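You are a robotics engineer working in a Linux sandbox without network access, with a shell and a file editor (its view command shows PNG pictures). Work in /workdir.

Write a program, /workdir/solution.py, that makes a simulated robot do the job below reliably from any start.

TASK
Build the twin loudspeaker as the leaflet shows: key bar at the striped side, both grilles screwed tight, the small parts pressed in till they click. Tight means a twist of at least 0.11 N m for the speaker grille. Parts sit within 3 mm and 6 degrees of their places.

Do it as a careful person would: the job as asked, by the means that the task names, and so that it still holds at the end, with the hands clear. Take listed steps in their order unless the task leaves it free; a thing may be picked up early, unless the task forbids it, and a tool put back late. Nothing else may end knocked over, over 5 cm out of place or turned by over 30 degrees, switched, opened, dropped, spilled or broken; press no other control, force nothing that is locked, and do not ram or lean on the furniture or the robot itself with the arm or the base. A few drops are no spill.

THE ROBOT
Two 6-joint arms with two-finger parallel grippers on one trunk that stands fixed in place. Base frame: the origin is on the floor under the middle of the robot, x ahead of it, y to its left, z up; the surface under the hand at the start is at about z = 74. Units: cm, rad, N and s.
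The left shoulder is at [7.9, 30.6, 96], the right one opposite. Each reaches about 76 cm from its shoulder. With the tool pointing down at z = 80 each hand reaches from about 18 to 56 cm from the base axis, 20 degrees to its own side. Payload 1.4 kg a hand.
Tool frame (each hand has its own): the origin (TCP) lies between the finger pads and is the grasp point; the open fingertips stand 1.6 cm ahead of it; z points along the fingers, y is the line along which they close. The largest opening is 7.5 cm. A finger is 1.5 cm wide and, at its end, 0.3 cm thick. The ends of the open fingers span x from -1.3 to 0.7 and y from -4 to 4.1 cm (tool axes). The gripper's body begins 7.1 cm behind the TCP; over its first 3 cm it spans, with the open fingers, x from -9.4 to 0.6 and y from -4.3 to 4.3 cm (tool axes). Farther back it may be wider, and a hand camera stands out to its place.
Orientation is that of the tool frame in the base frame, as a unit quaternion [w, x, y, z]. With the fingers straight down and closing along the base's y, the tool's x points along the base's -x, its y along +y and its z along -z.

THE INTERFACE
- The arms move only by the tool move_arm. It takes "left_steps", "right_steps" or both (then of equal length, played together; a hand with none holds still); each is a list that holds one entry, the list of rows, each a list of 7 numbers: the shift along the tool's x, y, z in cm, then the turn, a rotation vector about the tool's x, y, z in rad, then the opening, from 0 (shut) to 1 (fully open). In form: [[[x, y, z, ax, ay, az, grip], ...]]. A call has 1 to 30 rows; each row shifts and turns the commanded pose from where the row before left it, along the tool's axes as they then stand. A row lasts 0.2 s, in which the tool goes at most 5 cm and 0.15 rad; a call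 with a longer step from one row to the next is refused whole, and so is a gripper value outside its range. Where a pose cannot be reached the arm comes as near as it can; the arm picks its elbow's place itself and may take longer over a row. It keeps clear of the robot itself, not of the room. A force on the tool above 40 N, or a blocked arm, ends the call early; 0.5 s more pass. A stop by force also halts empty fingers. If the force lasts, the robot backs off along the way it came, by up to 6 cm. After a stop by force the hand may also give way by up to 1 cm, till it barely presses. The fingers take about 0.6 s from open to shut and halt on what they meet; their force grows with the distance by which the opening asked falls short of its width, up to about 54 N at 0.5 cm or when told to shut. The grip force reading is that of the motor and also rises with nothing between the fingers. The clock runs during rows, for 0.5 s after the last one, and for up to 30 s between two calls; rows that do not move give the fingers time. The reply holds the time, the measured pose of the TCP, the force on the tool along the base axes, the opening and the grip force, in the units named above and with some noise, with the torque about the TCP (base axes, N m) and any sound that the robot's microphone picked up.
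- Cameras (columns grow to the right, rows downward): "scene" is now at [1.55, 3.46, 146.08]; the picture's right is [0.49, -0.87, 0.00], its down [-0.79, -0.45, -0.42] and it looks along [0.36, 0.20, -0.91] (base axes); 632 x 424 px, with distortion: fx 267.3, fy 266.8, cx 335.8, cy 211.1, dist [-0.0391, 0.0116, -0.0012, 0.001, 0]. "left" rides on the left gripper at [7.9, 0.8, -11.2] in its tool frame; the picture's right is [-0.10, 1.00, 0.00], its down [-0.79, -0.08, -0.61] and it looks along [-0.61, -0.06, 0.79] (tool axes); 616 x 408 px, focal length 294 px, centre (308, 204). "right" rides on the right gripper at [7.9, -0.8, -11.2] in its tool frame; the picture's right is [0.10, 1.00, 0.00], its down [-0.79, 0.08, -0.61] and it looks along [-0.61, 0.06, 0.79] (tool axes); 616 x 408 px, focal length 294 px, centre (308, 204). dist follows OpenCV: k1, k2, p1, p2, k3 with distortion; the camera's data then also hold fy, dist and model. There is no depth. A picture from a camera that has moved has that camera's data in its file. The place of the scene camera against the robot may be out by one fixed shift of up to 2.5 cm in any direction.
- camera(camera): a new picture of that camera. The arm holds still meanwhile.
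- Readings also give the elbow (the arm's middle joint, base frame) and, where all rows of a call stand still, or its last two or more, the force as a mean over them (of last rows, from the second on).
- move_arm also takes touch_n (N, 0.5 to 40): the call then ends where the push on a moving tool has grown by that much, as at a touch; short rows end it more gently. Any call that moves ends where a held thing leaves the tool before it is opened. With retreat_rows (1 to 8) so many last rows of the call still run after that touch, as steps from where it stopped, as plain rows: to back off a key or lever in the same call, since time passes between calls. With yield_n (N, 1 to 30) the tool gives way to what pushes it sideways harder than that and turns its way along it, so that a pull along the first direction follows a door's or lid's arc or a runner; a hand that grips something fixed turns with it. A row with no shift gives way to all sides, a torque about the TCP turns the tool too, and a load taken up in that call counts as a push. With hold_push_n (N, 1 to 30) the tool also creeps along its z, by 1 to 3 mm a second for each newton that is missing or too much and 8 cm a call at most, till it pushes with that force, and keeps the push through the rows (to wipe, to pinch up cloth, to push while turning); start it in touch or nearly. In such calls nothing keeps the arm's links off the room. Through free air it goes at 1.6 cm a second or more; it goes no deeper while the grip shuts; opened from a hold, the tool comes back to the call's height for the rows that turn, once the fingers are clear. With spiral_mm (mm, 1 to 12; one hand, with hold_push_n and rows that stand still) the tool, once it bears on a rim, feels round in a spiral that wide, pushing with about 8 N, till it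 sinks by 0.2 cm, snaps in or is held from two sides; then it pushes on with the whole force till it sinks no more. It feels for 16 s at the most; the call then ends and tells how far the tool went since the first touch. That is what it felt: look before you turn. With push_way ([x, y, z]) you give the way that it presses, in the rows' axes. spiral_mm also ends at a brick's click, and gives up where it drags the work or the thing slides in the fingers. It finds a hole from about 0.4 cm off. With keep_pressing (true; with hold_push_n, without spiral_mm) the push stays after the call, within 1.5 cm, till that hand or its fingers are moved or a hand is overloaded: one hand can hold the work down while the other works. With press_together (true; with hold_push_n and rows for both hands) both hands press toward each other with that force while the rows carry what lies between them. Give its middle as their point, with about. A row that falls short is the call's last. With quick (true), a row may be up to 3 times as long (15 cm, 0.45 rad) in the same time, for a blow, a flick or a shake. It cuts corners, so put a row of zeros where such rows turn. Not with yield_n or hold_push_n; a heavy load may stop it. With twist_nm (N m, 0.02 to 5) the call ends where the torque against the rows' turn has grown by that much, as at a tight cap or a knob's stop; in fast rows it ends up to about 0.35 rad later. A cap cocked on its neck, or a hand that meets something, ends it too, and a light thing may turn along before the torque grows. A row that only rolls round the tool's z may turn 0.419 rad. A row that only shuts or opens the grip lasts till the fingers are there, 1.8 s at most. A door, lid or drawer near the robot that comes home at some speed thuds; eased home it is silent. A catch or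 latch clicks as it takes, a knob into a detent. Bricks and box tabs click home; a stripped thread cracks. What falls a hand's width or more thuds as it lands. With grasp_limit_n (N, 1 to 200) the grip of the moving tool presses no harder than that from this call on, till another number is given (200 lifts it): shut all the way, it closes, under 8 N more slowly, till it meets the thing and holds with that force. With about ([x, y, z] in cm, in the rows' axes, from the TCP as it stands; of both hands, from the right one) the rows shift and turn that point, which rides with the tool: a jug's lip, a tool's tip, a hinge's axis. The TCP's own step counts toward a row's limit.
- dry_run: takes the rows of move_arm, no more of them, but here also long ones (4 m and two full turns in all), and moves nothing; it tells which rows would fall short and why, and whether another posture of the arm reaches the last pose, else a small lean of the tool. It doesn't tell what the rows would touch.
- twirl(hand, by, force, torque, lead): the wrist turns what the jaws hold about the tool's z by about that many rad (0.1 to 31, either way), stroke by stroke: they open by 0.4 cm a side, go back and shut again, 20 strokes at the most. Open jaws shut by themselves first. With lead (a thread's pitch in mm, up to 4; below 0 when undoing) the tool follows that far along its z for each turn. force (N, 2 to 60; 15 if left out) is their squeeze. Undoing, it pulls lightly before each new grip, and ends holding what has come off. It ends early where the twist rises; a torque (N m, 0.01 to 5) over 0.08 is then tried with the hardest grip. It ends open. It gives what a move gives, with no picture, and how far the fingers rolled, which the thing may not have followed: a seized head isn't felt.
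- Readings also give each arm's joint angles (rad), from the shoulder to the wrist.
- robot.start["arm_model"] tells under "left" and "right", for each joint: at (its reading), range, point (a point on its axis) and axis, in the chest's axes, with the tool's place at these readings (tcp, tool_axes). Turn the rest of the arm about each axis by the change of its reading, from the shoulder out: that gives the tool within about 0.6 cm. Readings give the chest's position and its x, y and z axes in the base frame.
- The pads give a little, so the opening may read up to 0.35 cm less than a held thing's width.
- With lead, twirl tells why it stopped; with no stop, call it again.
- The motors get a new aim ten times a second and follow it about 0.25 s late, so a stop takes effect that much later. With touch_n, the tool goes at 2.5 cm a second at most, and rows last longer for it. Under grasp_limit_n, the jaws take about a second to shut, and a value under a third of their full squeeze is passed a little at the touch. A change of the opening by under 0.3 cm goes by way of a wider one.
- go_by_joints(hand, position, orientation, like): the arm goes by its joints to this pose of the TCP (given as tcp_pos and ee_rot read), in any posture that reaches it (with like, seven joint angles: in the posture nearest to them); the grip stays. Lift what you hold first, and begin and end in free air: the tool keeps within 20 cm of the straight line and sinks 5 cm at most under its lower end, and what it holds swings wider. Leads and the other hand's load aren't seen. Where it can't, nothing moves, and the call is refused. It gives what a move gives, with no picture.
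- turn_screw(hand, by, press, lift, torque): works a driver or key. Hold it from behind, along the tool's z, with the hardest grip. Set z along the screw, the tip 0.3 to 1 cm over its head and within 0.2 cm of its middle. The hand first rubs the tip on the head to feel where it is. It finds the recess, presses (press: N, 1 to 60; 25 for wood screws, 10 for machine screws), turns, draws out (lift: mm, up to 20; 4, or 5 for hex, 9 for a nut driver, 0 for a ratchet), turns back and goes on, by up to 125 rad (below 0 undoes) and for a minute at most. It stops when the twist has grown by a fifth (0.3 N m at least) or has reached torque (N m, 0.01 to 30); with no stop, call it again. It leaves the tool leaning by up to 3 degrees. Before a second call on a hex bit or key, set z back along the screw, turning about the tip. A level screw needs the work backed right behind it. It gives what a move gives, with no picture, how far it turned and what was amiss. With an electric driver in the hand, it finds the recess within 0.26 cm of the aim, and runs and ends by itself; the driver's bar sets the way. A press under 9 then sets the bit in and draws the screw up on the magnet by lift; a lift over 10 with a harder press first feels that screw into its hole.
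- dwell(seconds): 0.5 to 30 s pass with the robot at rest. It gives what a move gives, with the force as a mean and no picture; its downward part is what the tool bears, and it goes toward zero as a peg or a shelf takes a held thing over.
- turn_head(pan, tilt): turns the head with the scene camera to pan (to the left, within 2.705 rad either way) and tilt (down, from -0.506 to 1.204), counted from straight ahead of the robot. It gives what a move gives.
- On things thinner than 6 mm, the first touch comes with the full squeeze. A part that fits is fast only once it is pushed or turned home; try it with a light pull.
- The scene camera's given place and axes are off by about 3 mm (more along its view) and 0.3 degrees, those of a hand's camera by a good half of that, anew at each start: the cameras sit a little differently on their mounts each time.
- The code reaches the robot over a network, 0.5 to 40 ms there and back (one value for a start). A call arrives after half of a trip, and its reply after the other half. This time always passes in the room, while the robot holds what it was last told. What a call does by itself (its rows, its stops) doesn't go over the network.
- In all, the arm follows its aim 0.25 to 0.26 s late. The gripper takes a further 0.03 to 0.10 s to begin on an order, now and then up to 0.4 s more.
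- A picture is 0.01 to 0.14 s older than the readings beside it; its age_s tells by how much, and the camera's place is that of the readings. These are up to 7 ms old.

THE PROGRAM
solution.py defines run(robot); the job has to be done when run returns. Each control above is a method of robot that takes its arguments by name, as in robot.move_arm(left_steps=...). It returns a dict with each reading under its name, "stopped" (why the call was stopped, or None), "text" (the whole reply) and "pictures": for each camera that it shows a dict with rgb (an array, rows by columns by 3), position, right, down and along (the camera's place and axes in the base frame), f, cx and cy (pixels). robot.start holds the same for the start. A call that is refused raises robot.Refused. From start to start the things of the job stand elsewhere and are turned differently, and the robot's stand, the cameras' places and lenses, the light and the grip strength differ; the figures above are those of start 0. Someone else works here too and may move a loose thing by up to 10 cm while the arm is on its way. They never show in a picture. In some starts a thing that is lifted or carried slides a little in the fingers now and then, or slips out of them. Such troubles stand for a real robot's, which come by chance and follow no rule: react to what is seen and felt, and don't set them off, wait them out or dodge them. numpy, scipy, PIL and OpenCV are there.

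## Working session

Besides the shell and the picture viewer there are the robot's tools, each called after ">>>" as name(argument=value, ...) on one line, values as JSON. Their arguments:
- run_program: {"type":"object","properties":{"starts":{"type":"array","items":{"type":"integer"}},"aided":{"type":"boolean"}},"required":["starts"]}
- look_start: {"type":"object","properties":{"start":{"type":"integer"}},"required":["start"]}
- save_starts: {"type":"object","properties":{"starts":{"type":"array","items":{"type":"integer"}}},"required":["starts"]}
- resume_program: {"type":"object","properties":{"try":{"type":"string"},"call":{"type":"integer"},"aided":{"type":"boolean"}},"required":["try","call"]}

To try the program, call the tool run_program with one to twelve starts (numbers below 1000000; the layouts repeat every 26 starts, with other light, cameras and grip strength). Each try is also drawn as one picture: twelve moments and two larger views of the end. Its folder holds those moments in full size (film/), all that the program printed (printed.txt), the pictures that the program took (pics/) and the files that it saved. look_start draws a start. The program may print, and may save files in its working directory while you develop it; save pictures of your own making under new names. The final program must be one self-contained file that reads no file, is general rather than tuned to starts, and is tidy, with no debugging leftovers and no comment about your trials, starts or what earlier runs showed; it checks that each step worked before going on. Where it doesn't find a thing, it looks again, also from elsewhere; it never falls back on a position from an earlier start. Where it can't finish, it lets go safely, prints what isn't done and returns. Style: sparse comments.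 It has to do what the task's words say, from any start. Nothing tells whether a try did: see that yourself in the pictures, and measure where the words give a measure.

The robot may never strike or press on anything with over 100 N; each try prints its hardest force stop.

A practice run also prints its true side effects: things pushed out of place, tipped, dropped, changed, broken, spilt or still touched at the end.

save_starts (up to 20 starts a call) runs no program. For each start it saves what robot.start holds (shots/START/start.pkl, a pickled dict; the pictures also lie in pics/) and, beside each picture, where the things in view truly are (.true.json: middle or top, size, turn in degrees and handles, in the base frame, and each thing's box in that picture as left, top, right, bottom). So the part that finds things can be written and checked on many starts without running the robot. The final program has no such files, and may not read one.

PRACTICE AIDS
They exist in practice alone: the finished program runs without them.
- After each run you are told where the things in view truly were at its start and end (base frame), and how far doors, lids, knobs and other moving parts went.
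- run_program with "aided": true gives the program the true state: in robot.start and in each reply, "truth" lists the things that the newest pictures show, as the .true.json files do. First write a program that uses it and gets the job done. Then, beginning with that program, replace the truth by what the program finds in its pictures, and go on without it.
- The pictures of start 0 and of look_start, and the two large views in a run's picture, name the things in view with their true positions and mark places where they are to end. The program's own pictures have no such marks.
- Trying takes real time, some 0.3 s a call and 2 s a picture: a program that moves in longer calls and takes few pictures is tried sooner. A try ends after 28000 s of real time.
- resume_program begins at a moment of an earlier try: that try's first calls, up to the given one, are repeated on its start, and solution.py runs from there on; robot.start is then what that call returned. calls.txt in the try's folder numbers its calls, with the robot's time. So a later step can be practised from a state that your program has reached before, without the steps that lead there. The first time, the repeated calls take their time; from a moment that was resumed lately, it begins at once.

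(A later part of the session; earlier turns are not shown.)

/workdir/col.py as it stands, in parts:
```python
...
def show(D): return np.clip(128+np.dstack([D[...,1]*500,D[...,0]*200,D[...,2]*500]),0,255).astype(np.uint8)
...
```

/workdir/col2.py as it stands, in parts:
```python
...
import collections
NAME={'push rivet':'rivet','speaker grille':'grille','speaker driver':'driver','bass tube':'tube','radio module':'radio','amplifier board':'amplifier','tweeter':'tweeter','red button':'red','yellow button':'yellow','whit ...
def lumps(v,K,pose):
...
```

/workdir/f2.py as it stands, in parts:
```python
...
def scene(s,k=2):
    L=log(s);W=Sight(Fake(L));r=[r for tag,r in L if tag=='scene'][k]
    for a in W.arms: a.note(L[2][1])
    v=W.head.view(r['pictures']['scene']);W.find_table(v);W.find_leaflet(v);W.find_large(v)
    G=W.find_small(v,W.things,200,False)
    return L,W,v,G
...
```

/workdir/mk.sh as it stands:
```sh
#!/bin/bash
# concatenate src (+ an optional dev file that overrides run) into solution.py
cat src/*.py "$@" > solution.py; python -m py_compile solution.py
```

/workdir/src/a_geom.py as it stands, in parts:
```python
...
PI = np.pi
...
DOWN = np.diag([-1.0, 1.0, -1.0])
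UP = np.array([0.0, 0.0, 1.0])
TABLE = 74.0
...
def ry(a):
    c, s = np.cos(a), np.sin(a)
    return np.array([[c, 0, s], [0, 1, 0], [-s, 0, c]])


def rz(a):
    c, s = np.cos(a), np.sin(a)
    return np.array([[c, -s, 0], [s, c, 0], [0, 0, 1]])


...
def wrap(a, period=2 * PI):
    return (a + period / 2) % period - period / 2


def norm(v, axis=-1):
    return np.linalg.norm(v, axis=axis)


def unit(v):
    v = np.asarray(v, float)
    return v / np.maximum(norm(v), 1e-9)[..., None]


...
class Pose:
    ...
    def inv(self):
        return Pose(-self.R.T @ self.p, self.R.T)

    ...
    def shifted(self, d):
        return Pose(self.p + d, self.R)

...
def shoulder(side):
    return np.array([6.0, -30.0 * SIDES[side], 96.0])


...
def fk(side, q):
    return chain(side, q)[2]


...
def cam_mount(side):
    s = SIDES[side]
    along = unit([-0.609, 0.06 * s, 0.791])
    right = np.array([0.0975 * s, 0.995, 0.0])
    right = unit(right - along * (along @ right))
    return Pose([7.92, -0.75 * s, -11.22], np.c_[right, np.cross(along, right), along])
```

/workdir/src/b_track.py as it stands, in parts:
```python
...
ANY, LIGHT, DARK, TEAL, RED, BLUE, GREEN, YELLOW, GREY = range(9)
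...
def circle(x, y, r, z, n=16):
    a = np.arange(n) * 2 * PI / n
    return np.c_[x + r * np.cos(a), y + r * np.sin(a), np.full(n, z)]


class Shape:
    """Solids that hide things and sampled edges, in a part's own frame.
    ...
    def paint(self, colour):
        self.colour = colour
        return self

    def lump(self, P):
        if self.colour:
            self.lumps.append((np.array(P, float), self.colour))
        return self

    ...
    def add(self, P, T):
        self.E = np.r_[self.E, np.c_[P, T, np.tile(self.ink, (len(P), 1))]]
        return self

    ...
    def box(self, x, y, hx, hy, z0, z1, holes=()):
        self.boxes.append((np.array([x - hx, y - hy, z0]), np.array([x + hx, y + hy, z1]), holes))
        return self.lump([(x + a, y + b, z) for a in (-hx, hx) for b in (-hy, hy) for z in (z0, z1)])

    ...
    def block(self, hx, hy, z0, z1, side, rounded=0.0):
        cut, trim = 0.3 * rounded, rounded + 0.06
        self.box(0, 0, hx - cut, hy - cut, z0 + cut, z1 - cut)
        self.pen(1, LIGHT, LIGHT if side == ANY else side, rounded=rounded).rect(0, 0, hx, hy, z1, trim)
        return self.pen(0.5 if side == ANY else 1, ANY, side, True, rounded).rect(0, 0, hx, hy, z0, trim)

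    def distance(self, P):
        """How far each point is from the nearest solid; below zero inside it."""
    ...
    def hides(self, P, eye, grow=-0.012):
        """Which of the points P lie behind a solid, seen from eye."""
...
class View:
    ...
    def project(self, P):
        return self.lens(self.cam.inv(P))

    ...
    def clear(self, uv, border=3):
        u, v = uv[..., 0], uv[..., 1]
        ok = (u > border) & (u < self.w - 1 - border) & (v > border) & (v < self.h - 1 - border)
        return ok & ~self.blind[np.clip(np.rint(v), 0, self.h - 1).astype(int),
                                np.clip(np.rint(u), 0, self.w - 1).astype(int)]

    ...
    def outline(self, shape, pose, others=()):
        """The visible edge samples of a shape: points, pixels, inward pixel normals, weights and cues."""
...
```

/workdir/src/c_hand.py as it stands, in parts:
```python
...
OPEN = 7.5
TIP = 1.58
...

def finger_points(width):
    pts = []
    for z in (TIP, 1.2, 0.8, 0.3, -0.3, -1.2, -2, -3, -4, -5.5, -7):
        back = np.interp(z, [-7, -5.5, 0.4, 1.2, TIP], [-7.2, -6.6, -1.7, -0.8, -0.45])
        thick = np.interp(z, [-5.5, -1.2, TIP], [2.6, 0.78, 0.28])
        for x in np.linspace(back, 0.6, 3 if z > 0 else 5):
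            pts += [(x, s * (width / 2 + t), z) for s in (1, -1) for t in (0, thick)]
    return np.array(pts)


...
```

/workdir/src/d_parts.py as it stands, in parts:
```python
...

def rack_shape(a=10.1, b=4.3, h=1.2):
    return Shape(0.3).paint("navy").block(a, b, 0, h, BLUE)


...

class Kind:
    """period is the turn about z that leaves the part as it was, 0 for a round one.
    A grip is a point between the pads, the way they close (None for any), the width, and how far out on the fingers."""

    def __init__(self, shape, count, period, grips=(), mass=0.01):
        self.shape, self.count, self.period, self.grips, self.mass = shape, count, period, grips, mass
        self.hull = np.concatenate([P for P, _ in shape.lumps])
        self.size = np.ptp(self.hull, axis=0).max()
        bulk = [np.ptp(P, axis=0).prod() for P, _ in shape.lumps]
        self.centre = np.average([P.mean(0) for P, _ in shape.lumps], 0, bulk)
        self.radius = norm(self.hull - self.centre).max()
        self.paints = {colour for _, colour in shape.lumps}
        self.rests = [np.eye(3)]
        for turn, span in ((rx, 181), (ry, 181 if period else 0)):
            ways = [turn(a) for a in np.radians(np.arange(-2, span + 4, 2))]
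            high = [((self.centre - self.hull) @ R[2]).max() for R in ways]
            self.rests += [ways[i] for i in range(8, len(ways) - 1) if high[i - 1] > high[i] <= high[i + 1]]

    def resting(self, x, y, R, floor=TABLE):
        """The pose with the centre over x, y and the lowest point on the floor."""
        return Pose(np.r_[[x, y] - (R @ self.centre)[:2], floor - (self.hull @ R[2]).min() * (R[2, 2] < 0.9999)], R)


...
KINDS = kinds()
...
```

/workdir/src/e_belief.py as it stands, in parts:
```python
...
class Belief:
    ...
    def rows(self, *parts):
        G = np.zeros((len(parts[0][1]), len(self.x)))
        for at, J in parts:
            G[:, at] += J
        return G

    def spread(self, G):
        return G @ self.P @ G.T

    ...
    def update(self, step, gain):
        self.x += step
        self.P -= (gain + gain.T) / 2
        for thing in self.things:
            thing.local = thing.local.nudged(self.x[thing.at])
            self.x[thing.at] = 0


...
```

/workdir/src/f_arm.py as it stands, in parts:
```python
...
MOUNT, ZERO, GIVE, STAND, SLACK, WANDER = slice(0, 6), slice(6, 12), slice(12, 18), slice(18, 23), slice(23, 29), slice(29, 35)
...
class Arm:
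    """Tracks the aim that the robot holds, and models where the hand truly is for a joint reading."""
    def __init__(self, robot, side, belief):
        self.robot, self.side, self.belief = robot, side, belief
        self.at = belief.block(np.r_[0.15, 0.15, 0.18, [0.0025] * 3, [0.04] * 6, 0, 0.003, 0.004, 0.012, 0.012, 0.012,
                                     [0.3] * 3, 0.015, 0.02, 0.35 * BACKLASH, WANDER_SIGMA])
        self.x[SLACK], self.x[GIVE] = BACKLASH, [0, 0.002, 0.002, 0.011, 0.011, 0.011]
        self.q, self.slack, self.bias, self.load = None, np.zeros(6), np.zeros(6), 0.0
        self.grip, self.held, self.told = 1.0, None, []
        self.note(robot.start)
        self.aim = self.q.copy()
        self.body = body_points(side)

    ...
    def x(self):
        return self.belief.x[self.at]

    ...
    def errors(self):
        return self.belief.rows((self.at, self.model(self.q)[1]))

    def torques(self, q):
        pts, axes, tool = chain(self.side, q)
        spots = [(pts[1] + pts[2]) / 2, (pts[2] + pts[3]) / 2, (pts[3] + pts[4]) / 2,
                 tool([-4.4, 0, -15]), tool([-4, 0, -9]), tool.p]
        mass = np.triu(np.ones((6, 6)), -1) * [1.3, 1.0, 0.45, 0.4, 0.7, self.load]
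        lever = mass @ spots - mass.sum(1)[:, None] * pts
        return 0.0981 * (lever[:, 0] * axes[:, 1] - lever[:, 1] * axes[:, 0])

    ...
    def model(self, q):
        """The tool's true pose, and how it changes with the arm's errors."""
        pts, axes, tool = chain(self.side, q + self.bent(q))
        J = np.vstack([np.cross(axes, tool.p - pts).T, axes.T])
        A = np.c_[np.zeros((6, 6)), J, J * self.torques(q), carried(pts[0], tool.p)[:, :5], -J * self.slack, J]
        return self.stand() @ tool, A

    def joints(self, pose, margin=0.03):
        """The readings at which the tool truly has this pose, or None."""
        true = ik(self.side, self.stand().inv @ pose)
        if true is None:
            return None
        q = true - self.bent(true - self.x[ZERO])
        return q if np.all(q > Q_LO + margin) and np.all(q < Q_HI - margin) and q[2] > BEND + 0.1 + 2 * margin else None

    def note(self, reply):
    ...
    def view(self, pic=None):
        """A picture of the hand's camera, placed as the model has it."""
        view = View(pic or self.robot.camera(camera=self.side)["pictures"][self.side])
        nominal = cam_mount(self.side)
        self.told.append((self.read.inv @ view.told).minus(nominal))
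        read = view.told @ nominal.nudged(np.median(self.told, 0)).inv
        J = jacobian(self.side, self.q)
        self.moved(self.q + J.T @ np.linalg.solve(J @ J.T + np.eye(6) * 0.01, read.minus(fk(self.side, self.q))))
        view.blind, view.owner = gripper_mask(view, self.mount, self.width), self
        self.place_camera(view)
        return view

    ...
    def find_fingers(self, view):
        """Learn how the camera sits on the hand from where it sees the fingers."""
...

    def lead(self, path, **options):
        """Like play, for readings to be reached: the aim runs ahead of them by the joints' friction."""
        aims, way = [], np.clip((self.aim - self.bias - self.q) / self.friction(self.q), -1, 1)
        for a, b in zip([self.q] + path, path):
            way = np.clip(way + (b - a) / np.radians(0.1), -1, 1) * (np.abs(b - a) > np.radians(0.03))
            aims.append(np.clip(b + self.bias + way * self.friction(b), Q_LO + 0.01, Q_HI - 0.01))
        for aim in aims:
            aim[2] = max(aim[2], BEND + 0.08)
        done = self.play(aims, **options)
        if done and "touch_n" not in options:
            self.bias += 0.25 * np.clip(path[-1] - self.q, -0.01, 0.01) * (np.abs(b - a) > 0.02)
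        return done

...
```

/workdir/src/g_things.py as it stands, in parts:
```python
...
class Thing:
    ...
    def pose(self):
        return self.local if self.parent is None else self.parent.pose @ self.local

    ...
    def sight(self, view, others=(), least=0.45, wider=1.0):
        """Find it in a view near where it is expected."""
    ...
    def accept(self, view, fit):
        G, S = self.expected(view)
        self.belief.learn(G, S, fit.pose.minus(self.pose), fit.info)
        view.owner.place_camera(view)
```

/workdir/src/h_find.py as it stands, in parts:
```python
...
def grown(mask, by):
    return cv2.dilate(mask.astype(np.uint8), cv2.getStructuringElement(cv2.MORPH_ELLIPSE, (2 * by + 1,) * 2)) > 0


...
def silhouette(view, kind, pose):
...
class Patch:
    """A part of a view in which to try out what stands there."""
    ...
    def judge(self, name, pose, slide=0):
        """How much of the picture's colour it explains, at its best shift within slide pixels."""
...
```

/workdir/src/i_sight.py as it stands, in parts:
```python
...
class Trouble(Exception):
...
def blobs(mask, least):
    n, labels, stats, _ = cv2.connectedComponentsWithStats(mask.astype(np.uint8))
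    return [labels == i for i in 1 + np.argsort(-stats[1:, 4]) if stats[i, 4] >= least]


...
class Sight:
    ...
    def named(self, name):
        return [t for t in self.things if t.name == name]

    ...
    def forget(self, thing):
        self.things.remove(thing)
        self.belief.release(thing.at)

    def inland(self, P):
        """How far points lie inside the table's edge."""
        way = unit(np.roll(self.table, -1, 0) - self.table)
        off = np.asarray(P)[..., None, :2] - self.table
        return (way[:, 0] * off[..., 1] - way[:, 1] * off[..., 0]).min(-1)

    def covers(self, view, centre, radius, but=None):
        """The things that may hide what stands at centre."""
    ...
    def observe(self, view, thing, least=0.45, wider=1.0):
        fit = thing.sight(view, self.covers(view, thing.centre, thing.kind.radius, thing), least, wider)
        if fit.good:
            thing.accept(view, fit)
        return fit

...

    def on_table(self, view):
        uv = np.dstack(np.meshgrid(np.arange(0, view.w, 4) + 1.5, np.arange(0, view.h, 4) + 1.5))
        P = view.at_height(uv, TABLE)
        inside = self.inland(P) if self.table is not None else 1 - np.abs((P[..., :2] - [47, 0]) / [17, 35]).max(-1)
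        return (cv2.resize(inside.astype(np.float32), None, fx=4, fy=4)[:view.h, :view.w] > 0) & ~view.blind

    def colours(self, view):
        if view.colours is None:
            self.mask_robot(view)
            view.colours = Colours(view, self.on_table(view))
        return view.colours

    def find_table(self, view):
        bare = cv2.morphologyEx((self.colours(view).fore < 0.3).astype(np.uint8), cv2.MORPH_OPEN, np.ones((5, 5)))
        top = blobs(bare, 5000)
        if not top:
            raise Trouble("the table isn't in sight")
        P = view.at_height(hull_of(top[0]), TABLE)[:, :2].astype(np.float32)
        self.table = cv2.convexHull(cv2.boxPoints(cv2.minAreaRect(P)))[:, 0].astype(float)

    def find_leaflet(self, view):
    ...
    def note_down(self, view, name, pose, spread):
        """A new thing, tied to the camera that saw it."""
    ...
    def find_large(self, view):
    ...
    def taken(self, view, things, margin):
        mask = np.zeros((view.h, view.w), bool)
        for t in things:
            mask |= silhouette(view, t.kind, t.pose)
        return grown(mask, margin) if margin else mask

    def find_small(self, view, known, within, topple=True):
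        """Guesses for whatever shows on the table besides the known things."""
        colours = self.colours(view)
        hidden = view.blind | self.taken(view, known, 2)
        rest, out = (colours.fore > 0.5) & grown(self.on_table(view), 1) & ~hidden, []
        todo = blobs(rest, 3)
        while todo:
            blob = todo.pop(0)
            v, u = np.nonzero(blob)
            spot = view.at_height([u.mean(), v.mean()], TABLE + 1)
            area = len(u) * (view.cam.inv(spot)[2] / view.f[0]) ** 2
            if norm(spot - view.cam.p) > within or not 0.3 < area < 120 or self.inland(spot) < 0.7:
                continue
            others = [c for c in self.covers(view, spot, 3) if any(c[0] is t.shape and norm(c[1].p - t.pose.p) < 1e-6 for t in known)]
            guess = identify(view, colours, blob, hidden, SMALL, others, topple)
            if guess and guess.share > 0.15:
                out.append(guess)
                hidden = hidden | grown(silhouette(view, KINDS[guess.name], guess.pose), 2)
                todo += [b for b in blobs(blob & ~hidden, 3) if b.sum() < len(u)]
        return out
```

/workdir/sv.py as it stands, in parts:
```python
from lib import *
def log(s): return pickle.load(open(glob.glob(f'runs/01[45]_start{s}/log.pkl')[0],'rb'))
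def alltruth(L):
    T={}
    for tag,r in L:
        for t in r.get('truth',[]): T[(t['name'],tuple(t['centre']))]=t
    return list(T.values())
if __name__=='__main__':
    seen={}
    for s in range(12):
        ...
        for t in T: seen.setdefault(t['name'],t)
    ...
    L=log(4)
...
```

```bash
cd /workdir; python - <<'EOF'
s=open('src/d_parts.py').read()
a=s.index('def rack_shape');b=s.index('class Kind')
s=s[:a]+'''def rack_shape():
    return Shape(0.3).paint("navy").block(10.05, 4.38, 0, 1.17, BLUE)


def leaflet_shape():
    S = Shape().paint("white").lump([(x, y, z) for y in (-21, 21) for x, z in ((0, 0), (15, 24.5), (18, 0))]).paint(None)
    for u in np.arange(12) / 12:
        S.box(9 + 7 * u, 0, 9 - 7 * u, 20.7, 25 * u, 25 * u + 2.1)
    return S


'''+s[b:]
open('src/d_parts.py','w').write(s)
s=open('src/i_sight.py').read()
s=s.replace('''    def on_table(self, view):''','''    def on_table(self, view, margin=0.0):''').replace("[:view.h, :view.w] > 0) & ~view.blind","[:view.h, :view.w] > margin) & ~view.blind")
s=s.replace('''        hidden = view.blind | self.taken(view, known, 2)
        rest, out = (colours.fore > 0.5) & grown(self.on_table(view), 1) & ~hidden, []
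        todo = blobs(rest, 3)
''','''        hidden = ~self.on_table(view, 1.5) | self.taken(view, known, 2)
        todo, out = blobs((colours.fore > 0.5) & ~hidden, 3), []
''').replace(" or self.inland(spot) < 0.7:",":").replace("if guess and guess.share > 0.15:","if guess and guess.share > 0.15 and guess.seen > 0.25:")
open('src/i_sight.py','w').write(s)
EOF
python f2.py 0 3 5 9 1 2 4 6 7 8 10 11; python - <<'EOF'
from f2 import *
for s in (0,10,4):
  L,W,v,G=scene(s)
  for g in G:
    if g.name in('pad','tweeter'):
        m=silhouette(v,KINDS[g.name],g.pose);print(s,g.name,g.pose.p,'%.1f %.2f %.2f'%(g.score,g.share,g.match),np.percentile(v.colours.D[m],[20,50,80],axis=0).T.ravel())
EOF
```

```text
0 2.5s {'amplifier': -1} [('case', 'case', np.float64(1.2), 180), ('amplifier', 'pad', np.float64(16.1), -59)] [ 11.6  -29.82] [ 84.14 101.55]
3 2.8s {} [] [ 24.85 -55.7 ] [99.55 76.33]
5 3.2s {'rivet': -1} [('battery', 'battery', np.float64(2.8), -1), ('amplifier', 'amplifier', np.float64(3.1), 0), ('pad', 'pad', np.float64(2.9), 1), ('red', 'red', np.float64(2.6), 0), ('pad', 'pad', np.float64(2.8), 1)] [ 23.49 -49.81] [97.52 83.57]
9 2.8s {} [] [ 21.2  -52.41] [94.12 79.51]
1 3.0s {} [] [ 28.24 -72.29] [100.93  59.21]
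2 3.1s {} [] [ 23.5  -61.91] [95.97 70.65]
4 2.5s {} [] [ 21.73 -50.71] [94.62 82.33]
6 2.5s {} [] [ 23.23 -66.08] [96.56 65.45]
7 2.6s {'radio': -1, 'red': 2} [('radio', 'red', np.float64(1.3), 0)] [ 21.95 -54.18] [93.87 76.32]
8 2.8s {} [] [ 24.09 -71.01] [97.12 60.59]
10 2.9s {} [] [ 22.94 -60.16] [95.35 71.42]
11 3.2s {} [] [ 24.   -61.59] [96.61 70.39]
0 pad [23.01 62.9  74.  ] 144.7 0.79 0.85 [-0.16  0.26  0.36 -0.03 -0.02 -0.01  0.08  0.13  0.15]
0 pad [44.16 80.49 73.99] 138.5 0.68 0.78 [-0.19  0.13  0.3  -0.03 -0.02 -0.02  0.07  0.11  0.15]
0 tweeter [29.82 -3.63 74.  ] 63.4 0.77 0.70 [-0.45 -0.08  0.   -0.06 -0.04 -0.03  0.09  0.14  0.18]
10 pad [59.12 34.3  74.  ] 123.9 0.81 0.75 [-0.11  0.16  0.33 -0.03 -0.02 -0.02  0.07  0.12  0.15]
10 pad [58.05 52.04 73.99] 103.1 0.78 0.81 [-0.11  0.2   0.34 -0.03 -0.02 -0.01  0.08  0.12  0.15]
10 tweeter [65.11  0.51 74.  ] 22.7 0.54 0.60 [-0.41 -0.12 -0.03 -0.07 -0.05 -0.03  0.06  0.11  0.14]
4 pad [53.58 69.34 73.99] 110.1 0.66 0.81 [-0.27  0.05  0.3  -0.03 -0.03 -0.01  0.06  0.11  0.14]
4 pad [64.69 36.6  74.  ] 110.3 0.79 0.83 [-0.19  0.16  0.35 -0.03 -0.03 -0.01  0.08  0.12  0.15]
4 tweeter [ 70.78 -18.18  74.  ] 23.2 0.48 0.68 [-0.41 -0.26 -0.15 -0.06 -0.03 -0.02  0.05  0.09  0.13]
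```

```bash
cd /workdir; python - <<'EOF'
s=open('src/c_hand.py').read()
a=s.index('def finger_points')
s=s[:a]+'''def finger_surface():
    pts = []
    for z in (TIP, 1.25, 0.85, 0.4, -0.1, -0.7, -1.4, -2.1, -2.9, -3.8, -4.8, -6):
        back = np.interp(z, [-7, -5.5, 0.4, 1.2, TIP], [-7.2, -6.6, -1.7, -0.8, -0.45])
        thick = np.interp(z, [-5.5, -1.2, TIP], [2.6, 0.78, 0.28])
        xs = np.linspace(back, 0.6, int(min(2.5 + (0.6 - back) / 0.8, 6)))
        pts += [(x, thick, z) for x in xs] + [(x, 0, z) for x in (back, 0.6)]
    return np.array(pts)


FINGER = finger_surface()


def finger_points(width):
    one = FINGER + [0, width / 2, 0]
    return np.r_[one, one * [1, -1, 1]]


def body_points(side):
    """Points of the gripper's body, wrist and camera, and how much room each needs around it."""
    body = [(x, y, -7.1) for x in (-9.4, -7, -4.5, -2, 0.7) for y in (-5.5, -3.3, -1.1, 1.1, 3.3, 5.5)]
    body += [(x, y, -10.2) for x in (-9.4, 0.7) for y in (-5.5, 0, 5.5)]
    wrist = [(-4.4, 0, z) for z in (-14, -18, -22, -26)]
    lens = cam_mount(side)([(x, y, z) for x in (-1.2, 1.2) for y in (-1.2, 1.2) for z in (-2.4, 0)])
    return np.r_[body, wrist, lens, [(2, 0, -13), (5, 0, -12.6)]], np.r_[[0.5] * 36, [5] * 4, [0.1] * 8, 1.2, 1.2]
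'''
open('src/c_hand.py','w').write(s)
s=open('src/f_arm.py').read()
s=s.replace("self.body = body_points(side)","self.body, self.room = body_points(side)")
s=s.replace('''    def torques(self, q):''','''    def points(self, width=None, load=None):
        """Points of the hand, and of a load in the tool's frame, with the room that each needs."""
        more = finger_points(self.width if width is None else width)
        if load is not None:
            more = np.r_[more, load]
        return np.r_[self.body, more], np.r_[self.room, np.zeros(len(more))]

    def doubt(self):
        return np.sqrt(np.linalg.eigvalsh(self.belief.spread(self.errors()[:3]))[-1])

    def torques(self, q):''')
open('src/f_arm.py','w').write(s)
s=open('src/d_parts.py').read()
s=s.replace('''        self.paints = {colour''','''        self.skin = np.r_[self.hull, shape.E[::4, :3]] if self.size > 4.5 else self.hull
        self.paints = {colour''')
open('src/d_parts.py','w').write(s)
EOF
cat > src/j_motion.py <<'EOF'


# ---------------------------------------------------------------- getting about

PARK = np.array([-1.5, -0.2, 1.6, 1.4, PI / 2, 0])
TRUNK = Shape().box(0, 0, 14.5, 37, 60, 96)


def stance(azimuth, pitch):
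    """The tool's axes with the fingers leaning by pitch toward azimuth."""
    return rz(azimuth) @ ry(-pitch) @ DOWN


def bearing(arm, point):
    d = point - shoulder(arm.side)
    return np.arctan2(d[1], d[0]), norm(d[:2])


class Motion(Sight):
    def __init__(self, robot):
        super().__init__(robot)
        self.dice = np.random.default_rng(0)
        self.unparked = set(self.arms)

    def obstacles(self, *skip):
        return [(t.shape, t.pose.inv, t.centre, t.kind.radius, t.pose(t.kind.hull)[:, 2].max())
                for t in self.things if t not in skip and not isinstance(t.parent, Arm)]

    @staticmethod
    def clearance(P, room, obstacles, far=3.0, table=True):
        out = min(far, (P[:, 2] - room).min() - TABLE if table else far)
        if (P[:, 0] - room).min() < 14.5 + far:
            out = min(out, (TRUNK.distance(P) - room).min())
        low = P[:, 2] - room
        for shape, inverse, centre, radius, top in obstacles:
            k = np.flatnonzero(low < top + out)
            k = k[norm(P[k] - centre) - room[k] < radius + out]
            if len(k):
                out = min(out, (shape.distance(inverse(P[k])) - room[k]).min())
        return out

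    def carried_points(self, arm):
        return arm.points(max(arm.width, arm.grip * OPEN), None if arm.held is None else arm.held.local(arm.held.kind.skin))

    @staticmethod
    def raised(arm, q, height):
        pose = arm.model(q)[0]
        inward = unit((shoulder(arm.side) - pose.p) * [1, 1, 0])
        for back in (0, 0.3, 0.7, 1.2):
            higher = arm.joints(pose.shifted(height * (UP + back * inward)), 0.0)
            if higher is not None:
                return higher
        return q - [0, height / 50, 0, 0, 0, 0]

    def route(self, arm, goal):
        """Readings that lead straight up, across in free air, and straight down to goal."""
        pts, room = self.carried_points(arm)
        obstacles, want = self.obstacles(), 2.2 + 1.5 * arm.doubt()

        def free(qs):
            return self.clearance(np.concatenate([arm.model(q)[0](pts[::2]) for q in qs]), np.tile(room[::2], len(qs)),
                                  obstacles, want + 1)

        def ladder(q, extra):
            steps = [q]
            while len(steps) < 10 and (free(steps[-1:]) < want + 0.3 or extra > 0):
                extra -= 1.5 * (free(steps[-1:]) >= want + 0.3)
                steps.append(self.raised(arm, q, 1.5 * len(steps)))
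            return steps

        best = -np.inf, None
        for extra, fold in ((0, 0), (1.5, 0), (3, 0), (6, 0), (3, 0.5), (6, 0.5), (9, 0), (6, 1)):
            up, down = ladder(arm.q, extra), ladder(goal, extra)
            across = [up[-1], down[-1]]
            if fold:
                tucked = [q + fold * np.r_[0, PARK[1:4] - q[1:4], 0, 0] for q in across]
                across[1:1] = tucked
            gap = min(free(np.linspace(a, b, 2 + int(norm(b - a) / 0.06))) for a, b in zip(across, across[1:]))
            if gap > best[0]:
                best = gap, up[1:] + across[1:-1] + down[::-1]
            if gap > want:
                break
        return best[1]

    def travel(self, arm, goal, speed=0.8):
        q = arm.joints(goal, 0.0) if isinstance(goal, Pose) else goal
        if q is None:
            raise Trouble("out of reach")
        for other in self.arms:
            if other is not arm and other in self.unparked and goal is not PARK:
                self.park(other)
        self.unparked.add(arm)
        for _ in range(2):
            if arm.lead(self.route(arm, q), speed=speed):
                return
            arm.resync(self.raised(arm, arm.q, 1.5))
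        raise Trouble("the %s arm was stopped on its way" % arm.side)

    def park(self, arm):
        if arm in self.unparked:
            self.travel(arm, PARK)
            self.unparked.discard(arm)

    def viewpoint(self, arm, point, azimuth, pitch, distance, row=130):
        R, mount = stance(azimuth, pitch), arm.mount
        return Pose(point - distance * unit(R @ mount.R @ [0, (row - 204) / 294, 1]) - R @ mount.p, R)

    def can_look(self, arm, pose, obstacles):
        pts, room = self.carried_points(arm)
        need = 1.5 + 2 * arm.doubt()
        return arm.joints(pose, 0.08) is not None and self.clearance(pose(pts), room, obstacles, need + 1) > need

    def look_at(self, point, distance=24, avoid=(), thing=None, arms=None):
        """A hand camera's view of point, from another side than those in avoid."""
        obstacles, options = self.obstacles(), []
        for arm in arms or self.arms:
            azimuth, reach = bearing(arm, point)
            for turn in (0, 0.4, -0.4, 0.9, -0.9, 1.5, -1.5):
                for pitch in (0.15, -0.15, 0.4, 0.65):
                    for far in (1, 1.25, 1.55):
                        pose = self.viewpoint(arm, point, azimuth + turn, pitch, distance * far)
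                        eye = pose(arm.mount.p)
                        same = sum(np.exp(-(norm(unit(eye - point) - unit(e - point)) / 0.35) ** 2) for e in avoid)
                        cost = 0.2 * abs(turn) + abs(pitch - 0.15) + 2 * (far - 1) + 2 * same + reach / 40
                        options.append((cost + 0.5 * (arm not in self.unparked), arm, pose, eye))
        best = np.inf, None, None
        for cost, arm, pose, eye in sorted(options, key=lambda o: o[0]):
            if cost < best[0] and self.can_look(arm, pose, obstacles):
                rim = point + circle(0, 0, 0.8, 0, 6)
                hidden = np.any([t.shape.hides(t.pose.inv(rim), t.pose.inv(eye), 0.2) for t in self.things
                                 if t is not thing and 1 < norm(t.centre - point) < 30] + [np.zeros(6)], 0).mean()
                best = min(best, (cost + 3 * hidden, arm, pose), key=lambda o: o[0])
        if best[1] is None:
            raise Trouble("no way to look at %.0f, %.0f" % tuple(point[:2]))
        self.travel(best[1], best[2])
        return best[1].view()

    def orient(self, view, thing):
        """Decide which way round a nearly symmetric thing stands."""
        others, pose = self.covers(view, thing.centre, thing.kind.radius, thing), thing.local
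        fits = []
        for turn in (0, PI):
            thing.local = pose @ Pose(R=rz(turn))
            fits.append(thing.sight(view, others))
        better = int(fits[1].match > fits[0].match)
        thing.local = pose @ Pose(R=rz(better * PI))
        if fits[better].good and abs(fits[0].match - fits[1].match) > 0.05:
            thing.accept(view, fits[better])
            thing.sure = True

    def calibrate(self, arm, looks):
        """Learn the arm's errors by looking at the large things from many postures."""
        good = 0
        for _ in range(looks + 6):
            targets = [t for t in self.things if t.name in ("case", "baffle", "rack")]
            obstacles, best = self.obstacles(), (-np.inf, None)
            for _ in range(150):
                thing = targets[self.dice.integers(len(targets))]
                first = arm.doubt() > 0.8
                point = thing.centre + [*self.dice.uniform(-3, 3, 2) * (not first), 1]
                turn, pitch = self.dice.uniform([-1.6, -0.25], [1.6, 0.7]) * (0.5 if first else 1)
                pose = self.viewpoint(arm, point, bearing(arm, point)[0] + turn, pitch, self.dice.uniform(20, 32) + 10 * first, 115)
                q = arm.joints(pose, 0.1)
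                if q is not None and self.can_look(arm, pose, obstacles):
                    S = self.belief.spread(self.belief.rows((arm.at, arm.model(q)[1])) * np.c_[[1, 1, 1, 15, 15, 15]])
                    gain = (1 if first else np.trace(S)) * (0.4 if thing.name == "rack" else 1 if thing.sure else 2) \
                        / norm(pose(arm.mount.p) - point)
                    best = max(best, (gain * self.dice.uniform(0.7, 1), pose), key=lambda o: o[0])
            if best[1] is None:
                raise Trouble("the %s arm can't look at the case" % arm.side)
            self.travel(arm, best[1])
            good += self.see_large(arm.view())
            if good >= looks:
                return
        raise Trouble("the %s camera doesn't find the case" % arm.side)

    def share_seen(self, view, thing):
        pose = thing.pose
        P = pose(thing.kind.skin)
        if view.cam.inv(P)[:, 2].min() < 2:
            return 0.0
        seen = view.clear(view.project(P), 2)
        for shape, at, grow in self.covers(view, thing.centre, thing.kind.radius, thing):
            seen &= ~shape.hides(at.inv(P), at.inv(view.cam.p), -0.03)
        return seen.mean()

    def see_large(self, view):
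        """Observe the case, baffle and rack as far as they show. Tells whether one was found."""
        found = False
        shown = [(self.share_seen(view, t), t) for t in self.things if t.name in ("case", "baffle", "rack")]
        for share, thing in sorted(shown, key=lambda s: -s[0] / norm(s[1].centre - view.cam.p)):
            if share > 0.4 and norm(thing.centre - view.cam.p) < 55:
                if thing.kind.period > PI and not thing.sure:
                    self.orient(view, thing)
                    found |= thing.sure
                else:
                    found |= self.observe(view, thing).good or share > 0.7 and self.observe(view, thing, 0.55, 3).good
        return found

    def scan(self, view, within=36):
        """Bring the list up to date with all that a close view shows."""
        self.see_large(view)
        known, doubtful = [], []
        for t in list(self.things):
            plain = t.name in SMALL and t.parent is None and norm(t.centre - view.cam.p) < within \
                and self.share_seen(view, t) > 0.85
            (doubtful if plain and not (t.sure and self.confirm(view, t)) else known).append(t)
        for guess in self.find_small(view, known, within + 4):
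            centre = guess.pose(KINDS[guess.name].centre)
            sure = guess.seen > 0.8 and guess.match > 0.55 and guess.share > 0.3
            twins = [t for t in self.things if t.name in SMALL and t.parent is None and norm(t.centre - centre) < 1.3
                     or t in doubtful and t.name == guess.name and norm(t.centre - centre) < 3]
            if sure or guess.match > 0.4 and not any(t in known for t in twins):
                for t in twins:
                    self.forget(t)
                thing = self.note_down(view, guess.name, guess.pose, 0.15)
                thing.sure = sure and self.observe(view, thing).good
        for t in doubtful:
            if t in self.things:
                self.forget(t)

    def confirm(self, view, thing, least=0.5):
        """Observe a thing, if both its edges and its colours are there."""
        fit = thing.sight(view, self.covers(view, thing.centre, thing.kind.radius, thing), least)
        if fit.good:
            centre = fit.pose(thing.kind.centre)
            half = int(1.4 * thing.kind.radius * view.f[0] / view.cam.inv(centre)[2]) + 3
            patch = Patch(view, self.colours(view), view.project(centre), half, view.blind)
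            fit.good = patch.judge(thing.name, fit.pose).share > 0.15
        if fit.good:
            thing.accept(view, fit)
        return fit.good

    def survey(self, pan=0.0):
        for arm in self.arms:
            self.park(arm)
        self.robot.turn_head(pan=pan, tilt=1.0)
        view = self.head.view()
        if self.table is None:
            self.find_table(view)
        if not self.named("leaflet"):
            self.find_leaflet(view)
        self.find_large(view)
        for guess in self.find_small(view, list(self.things), 150, topple=False):
            if guess.match > 0.3:
                self.note_down(view, guess.name, guess.pose, 0.3)
        return view

    def inspect(self):
        """Have a close look at each thing that isn't known for sure."""
        eyes = []
        for _ in range(40):
            todo = [t for t in self.things if t.name in SMALL and not t.sure]
            if not todo:
                return
            side = -1 if self.arms[1] in self.unparked else 1
            thing = max(todo, key=lambda t: side * t.centre[1])
            spot = thing.centre
            before = [eye for at, eye in eyes if norm(at - spot) < 2]
            if len(before) > 2:
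                self.forget(thing)
                continue
            near = [t.centre for t in todo if norm(t.centre - spot) < 12 and not before]
            view = self.look_at(np.mean(near + [spot], 0), 20 if before else 26, before, thing)
            eyes.append((spot, view.cam.p))
            self.scan(view)
EOF
python - <<'EOF'
s=open('/workdir/src/f_arm.py').read()
s=s.replace('''    def lead(self, path''','''    def resync(self, q):
        """Give the robot a fresh aim, after a call that has left it unknown."""
        pose = fk(self.side, q)
        try:
            self.note(self.robot.go_by_joints(hand=self.side, position=pose.p.tolist(), like=np.insert(q, 2, 0).tolist(),
                                              orientation=np.roll(Rotation.from_matrix(pose.R).as_quat(), 1).tolist()))
            self.aim = q
        except self.robot.Refused:
            self.aim = self.q + self.bias

    def lead(self, path''')
open('/workdir/src/f_arm.py','w').write(s)
EOF
cat > dev/dbg.py <<'EOF'

import pickle,time,traceback,os
np.set_printoptions(precision=2,suppress=True,linewidth=190)
NAME={'push rivet':'rivet','speaker grille':'grille','speaker driver':'driver','bass tube':'tube','radio module':'radio','amplifier board':'amplifier','tweeter':'tweeter','red button':'red','yellow button':'yellow','white button':'white','damping pad':'pad','battery pack':'battery','speaker case':'case','baffle plate':'baffle','volume knob':'knob'}
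class Spy:
    def __init__(s,robot,n=0): s.r=robot;s.n=n;s.start=robot.start;s.Refused=robot.Refused;s.log=[];s.truth=robot.start.get('truth',[]);s.W=None
    def __getattr__(s,k):
        f=getattr(s.r,k)
        def g(**kw):
            s.n+=1;r=f(**kw)
            if 'truth' in r: s.truth=r['truth']
            if k!='camera':
                lines=[l for l in r['text'].split('\n') if l.strip() and not l.startswith(('clock','left_','right_','chest','head pan','truth'))]
                if lines: print('  #%d'%s.n,k,' | '.join(lines)[:400])
                s.log.append((s.n,k,{a:b for a,b in kw.items() if 'steps' not in a},{a:b for a,b in r.items() if a not in('pictures','text','truth')}))
            return r
        return g
    def __getstate__(s): return {'n':s.n}
    def __setstate__(s,d): s.__dict__.update(d)
VIEWS=[];AIMS=[]
_view=Arm.view
def _v(self,pic=None):
    flush();v=_view(self,pic);VIEWS.append((self.robot.n,v,self.belief));return v
Arm.view=_v
_play=Arm.play
def _p(self,path,*a,**k):
    flush();ok=_play(self,path,*a,**k);AIMS.append((self.robot.n,self.side,ok,self.aim.copy(),self.q.copy(),self.bias.copy(),self.force.copy(),np.array(self.reply[self.side+'_ft_torque'])));return ok
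Arm.play=_p
def flush():
    while VIEWS:
        n,v,B=VIEWS.pop();k=1.5
        im=cv2.resize((255*(v.rgb/255.)**.75).astype(np.uint8),None,fx=k,fy=k,interpolation=cv2.INTER_CUBIC)
        for t in B.things:
            if t.name=='leaflet' or norm(t.centre-v.cam.p)>60: continue
            for u in v.outline(t.shape,t.pose,[(o.shape,o.pose,-.012) for o in B.things if o is not t and o.name in('case','baffle')])[1][::2]:
                cv2.circle(im,tuple(np.rint(((u+.5)*k-.5)*8).astype(int)),5,(255,0,255) if t.sure else (255,140,0),-1,cv2.LINE_AA,3)
        im=im[:450][::-1,::-1].copy();cv2.putText(im,str(n),(5,20),0,.7,(255,255,0),2)
        cv2.imwrite('o%04d.jpg'%n,im[...,::-1],[1,88])
def compare(W,truth,names=None):
    out=[]
    for t in truth:
        n=NAME.get(t['name'],t['name']);c=[u for u in W.things if u.name==n]
        if names and n not in names: continue
        if not c: out.append(n+' none');continue
        def mid(u): H=u.kind.hull;return u.pose((H.min(0)+H.max(0))/2)
        u=min(c,key=lambda u:norm(mid(u)-t['centre']));per=u.kind.period
        out.append('%s %s%s'%(n[:4],np.round((mid(u)-t['centre'])*10).astype(int),' %.0f'%np.degrees(wrap(u.pose.yaw-np.radians(t['yaw']),per)) if per else ''))
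    return '; '.join(out)
def save(W,tag):
    flush();r=W.robot
    pickle.dump(W,open('state_%d.pkl'%r.n,'wb'));print('== state',tag,'after call',r.n,'real %.0f s'%(time.time()-T0))
T0=time.time()
EOF
cat > dev/t1.py <<'EOF'
def run(robot):
    robot=Spy(robot);W=Motion(robot)
    try:
        print(os.path.exists('/workdir/src'))
        for a in W.arms: print(a.find_fingers(a.view(robot.start['pictures'][a.side])))
        W.survey();print(W.things)
        for a in W.arms[::-1]:
            W.calibrate(a,7);print(a.side,robot.n,a.doubt(),np.degrees(a.x[ZERO]),'%.0f s'%(time.time()-T0));print(compare(W,robot.start['truth']))
        W.inspect();print([(t,round(np.degrees(t.pose.tilt))) if t.pose.tilt>.02 else t for t in W.things]);print(compare(W,robot.start['truth']))
        print({k:len(W.named(k))-K.count for k,K in KINDS.items() if len(W.named(k))!=K.count},robot.n,'%.0f s'%(time.time()-T0))
    except Exception: traceback.print_exc()
    flush();pickle.dump(AIMS,open('aims.pkl','wb'))
EOF
./mk.sh dev/dbg.py dev/t1.py
```

```text
(no output)
```

>>> run_program(starts=[2,4], aided=true)

```text
start 2: the program ran to its end; ended at 149 s after 66 calls; force stops 0; side effects: none; picture: runs/015_start2/film.png
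truly, at the start (base frame, cm): speaker case middle [53.0, 5.0, 76.5], turned -90.0 degrees; battery pack middle [49.7, 24.8, 74.9], turned 36.0 degrees; amplifier board middle [41.2, 11.5, 74.7], turned 88.0 degrees; damping pad middle [49.3, 33.1, 75.0], turned -110.0 degrees; damping pad middle [35.6, 50.0, 75.0], turned 114.0 degrees; baffle plate middle [36.3, 29.5, 74.7], turned -88.0 degrees; speaker driver middle [32.8, -38.4, 75.5], turned 23.0 degrees; speaker driver middle [40.9, -0.9, 75.5], turned 115.0 degrees; radio module middle [45.7, -35.0, 74.7], turned -166.0 degrees; push rivet middle [57.1, 19.6, 75.0], turned 84.0 degrees; push rivet middle [39.9, -15.6, 75.0], turned -84.0 degrees; push rivet middle [34.4, 9.7, 75.0], turned -67.0 degrees; push rivet middle [44.0, -18.9, 75.0], turned 152.0 degrees; speaker grille middle [40.8, -26.9, 74.6], turned -134.0 degrees; speaker grille middle [45.0, -52.5, 74.6], turned -105.0 degrees; tweeter middle [61.1, -34.0, 75.1], turned 28.0 degrees
truly, at the end (base frame, cm): speaker case middle [53.0, 5.0, 76.5], turned -90.0 degrees; battery pack middle [49.7, 24.8, 74.9], turned 36.0 degrees; amplifier board middle [41.2, 11.5, 74.7], turned 88.0 degrees; damping pad middle [49.3, 33.1, 75.0], turned -110.0 degrees; damping pad middle [35.6, 50.0, 75.0], turned 114.0 degrees; baffle plate middle [36.3, 29.5, 74.7], turned -88.0 degrees; speaker driver middle [32.8, -38.4, 75.5], turned 23.0 degrees; speaker driver middle [40.9, -0.9, 75.5], turned 115.0 degrees; radio module middle [45.7, -35.0, 74.7], turned -166.0 degrees; push rivet middle [39.9, -15.6, 75.0], turned -84.0 degrees; push rivet middle [34.4, 9.7, 75.0], turned -67.0 degrees; push rivet middle [44.0, -18.9, 75.0], turned 152.0 degrees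; speaker grille middle [40.8, -26.9, 74.6], turned -134.0 degrees; speaker grille middle [45.0, -52.5, 74.6], turned -105.0 degrees; tweeter middle [61.1, -34.0, 75.1], turned 28.0 degrees; bass tube middle [64.8, -51.7, 75.7], turned 119.0 degrees
arm left joints allow a turn about the tool's z of: [0.349, -0.524]
left 36 0.3213274817082383 [-0.58  0.11 -0.3   5.98  1.68 -0.86] 97 s
case [-8  6  0] 1; batt [-6  5  1] -0; ampl [-7  3  0] -1; pad [-8  5  0] 0; pad [-9  7  0] -1; baff [-10   5   0] 1; driv [-5 -3  0]; driv [-6  3  0]; radi [-4 -1  0] -1; rive [-6  6  0]; rive [-6  1  0]; rive [-7  4  0]; rive [-5  2  0]; gril [-5  0  0]; gril [-4 -3  0]; twee [-3  0  0]
  #37 move_arm left joints allow a turn about the tool's z of: [2.094, -2.094]
  #39 move_arm left joints allow a turn about the tool's z of: [2.094, -2.094]
  #41 move_arm left joints allow a turn about the tool's z of: [2.094, -2.094]
  #43 move_arm left joints allow a turn about the tool's z of: [2.094, -2.094]
  #45 move_arm left joints allow a turn about the tool's z of: [1.571, -2.443]
  #47 move_arm left joints allow a turn about the tool's z of: [2.094, -2.269]
  #48 move_arm left joints allow a turn about the tool's z of: [2.269, -2.094]
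  #49 move_arm right joints allow a turn about the tool's z of: [2.094, -2.094]
  #51 move_arm right joints allow a turn about the tool's z of: [2.094, -2.094]
  #53 move_arm right joints allow a turn about the tool's z of: [2.094, -2.094]
  #55 move_arm right joints allow a turn about the tool's z of: [0.349, -1.047]
  #57 move_arm right joints allow a turn about the tool's z of: [2.094, -2.094]
  #59 move_arm right joints allow a turn about the tool's z of: [2.094, -2.094]
  #61 move_arm right joints allow a turn about the tool's z of: [1.571, -2.443]
  #63 move_arm right joints allow a turn about the tool's z of: [2.269, -2.094]
  #65 move_arm right joints allow a turn about the tool's z of: [2.094, -2.094]
[leaflet at 80.0, 11.1, case at 52.1, 5.5, rack at 53.4, -19.5, baffle at 34.7, 29.9, pad at 48.1, 33.7, pad at 34.1, 50.5, battery at 48.7, 25.4, rivet at 56.0, 20.3, amplifier at 40.3, 12.1, rivet at 33.4, 10.0, driver at 40.2, -0.5, yellow at 35.3, -8.5, red at 43.0, -9.9, grille at 44.7, -52.3, radio at 45.2, -34.7, tweeter at 60.6, -33.5, tube at 64.9, -51.4, grille at 40.2, -26.5, driver at 32.4, -38.3, rivet at 39.2, -15.3, (rivet at 44.4, -18.0, 83)]
case [-9  5  0] 1; batt [-10   6   1] 0; ampl [-9  3  0] 0; pad [-12   6   0] 1; pad [-15   5   0] 1; baff [-11   4   0] 1; driv [-4  1  0]; driv [-7  4  0]; radi [-5  3  0] 0; rive [-11   7   0]; rive [-7  3  0]; rive [-10   3   0]; rive [ 8 10 -7]; gril [-6  4  0]; gril [-3  2  0]; twee [-5  5  0]
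{'knob': -1, 'white': -1} 66 193 s

start 4: the program ran to its end; ended at 242 s after 111 calls; force stops 0; side effects: none; picture: runs/015_start4/film.png
truly, at the start (base frame, cm): speaker case middle [54.5, 14.0, 76.5], turned 98.0 degrees; battery pack middle [70.8, 52.0, 74.9], turned -24.0 degrees; amplifier board middle [34.8, 60.5, 74.7], turned -75.0 degrees; damping pad middle [64.8, 35.5, 75.0], turned -56.0 degrees; baffle plate middle [45.3, 40.7, 74.7], turned -17.0 degrees; speaker driver middle [28.0, -9.6, 75.5], turned 24.0 degrees; speaker driver middle [28.1, 9.9, 75.5], turned -101.0 degrees; radio module middle [73.7, -4.4, 74.7], turned 28.0 degrees; push rivet middle [44.6, 13.0, 75.0], turned -139.0 degrees; push rivet middle [43.0, 18.0, 75.0], turned 21.0 degrees; push rivet middle [61.5, -0.7, 75.0], turned 177.0 degrees; push rivet middle [54.9, -36.1, 75.0], turned -1.0 degrees; speaker grille middle [41.0, -24.0, 74.6], turned 87.0 degrees; speaker grille middle [50.9, -25.5, 74.6], turned -40.0 degrees; tweeter middle [70.7, -18.4, 75.1], turned 7.0 degrees; bass tube middle [60.2, -30.2, 75.7], turned -105.0 degrees
truly, at the end (base frame, cm): speaker case middle [54.5, 14.0, 76.5], turned 98.0 degrees; battery pack middle [70.8, 52.0, 74.9], turned -24.0 degrees; amplifier board middle [34.8, 60.5, 74.7], turned -75.0 degrees; damping pad middle [53.8, 67.7, 75.0], turned -171.0 degrees; damping pad middle [64.8, 35.5, 75.0], turned -56.0 degrees; baffle plate middle [45.3, 40.7, 74.7], turned -17.0 degrees; speaker driver middle [28.0, -9.6, 75.5], turned 24.0 degrees; speaker driver middle [28.1, 9.9, 75.5], turned -101.0 degrees; radio module middle [73.7, -4.4, 74.7], turned 28.0 degrees; push rivet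 middle [61.5, -0.7, 75.0], turned 177.0 degrees; speaker grille middle [41.0, -24.0, 74.6], turned 87.0 degrees; speaker grille middle [50.9, -25.5, 74.6], turned -40.0 degrees; tweeter middle [70.7, -18.4, 75.1], turned 7.0 degrees; volume knob middle [34.3, -13.8, 75.1], turned 2.0 degrees; pin holder middle [54.0, -10.0, 74.6], turned -90.0 degrees; speaker leaflet middle [81.1, 22.8, 87.3], turned -96.0 degrees
t joints allow a turn about the tool's z of: [1.571, -2.443]
  #78 move_arm right joints allow a turn about the tool's z of: [2.094, -2.094]
  #80 move_arm right joints allow a turn about the tool's z of: [0.175, -1.047]
  #82 move_arm right joints allow a turn about the tool's z of: [1.047, -3.142]
  #84 move_arm right joints allow a turn about the tool's z of: [2.094, -2.094]
  #86 move_arm right joints allow a turn about the tool's z of: [2.094, -2.094]
  #88 move_arm right joints allow a turn about the tool's z of: [2.094, -2.094]
  #90 move_arm right joints allow a turn about the tool's z of: [2.094, -2.094]
  #92 move_arm right joints allow a turn about the tool's z of: [1.571, -2.443]
  #94 move_arm right joints allow a turn about the tool's z of: [2.094, -2.094]
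  #96 move_arm right joints allow a turn about the tool's z of: [2.094, -2.094]
  #97 move_arm right joints allow a turn about the tool's z of: [2.269, -2.094]
  #98 move_arm left joints allow a turn about the tool's z of: [2.618, -1.571]
  #99 move_arm left joints allow a turn about the tool's z of: [0.524, -1.396]
  #101 move_arm left joints allow a turn about the tool's z of: [1.745, -2.443]
  #103 move_arm left joints allow a turn about the tool's z of: [2.094, -1.92]
  #105 move_arm left joints allow a turn about the tool's z of: [2.094, -2.094]
  #106 move_arm left joints allow a turn about the tool's z of: [2.094, -2.269]
  #107 move_arm right joints allow a turn about the tool's z of: [2.094, -2.094]
  #108 move_arm right joints allow a turn about the tool's z of: [2.094, -2.094]
  #110 move_arm right joints allow a turn about the tool's z of: [2.094, -2.094]
[leaflet at 83.7, 22.7, case at 54.8, 13.7, rack at 53.9, -10.3, baffle at 46.0, 40.1, pad at 55.2, 67.3, amplifier at 36.0, 60.3, battery at 72.1, 51.7, pad at 65.6, 35.1, red at 38.6, 13.1, rivet at 43.3, 18.0, (rivet at 45.9, 12.3, 70), driver at 28.4, 10.1, radio at 73.6, -5.1, grille at 50.6, -25.8, (yellow at 45.8, -12.8, 179), grille at 40.7, -24.1, tweeter at 70.6, -19.1, tube at 59.9, -30.6, rivet at 54.4, -36.5, driver at 27.9, -9.5, (white at 42.0, -5.0, 177), (pad at 73.5, 1.7, 98), rivet at 61.4, -1.2]
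case [ 3 -3  0] -1; batt [13 -3  1] -1; ampl [12  0  0] -2; pad [ 8 -4  0] -1; baff [ 8 -1  0] -1; driv [-1  1  0]; driv [3 2 0]; radi [-1 -7  0] -1; rive [ 17 -10  -4]; rive [3 0 0]; rive [-1 -5  0]; rive [-5 -4  0]; gril [-3 -1  0]; gril [-3 -3 -1]; twee [-1 -7  0]; tube [-3 -4  0]
{'pad': 1, 'knob': -1} 111 303 s
```

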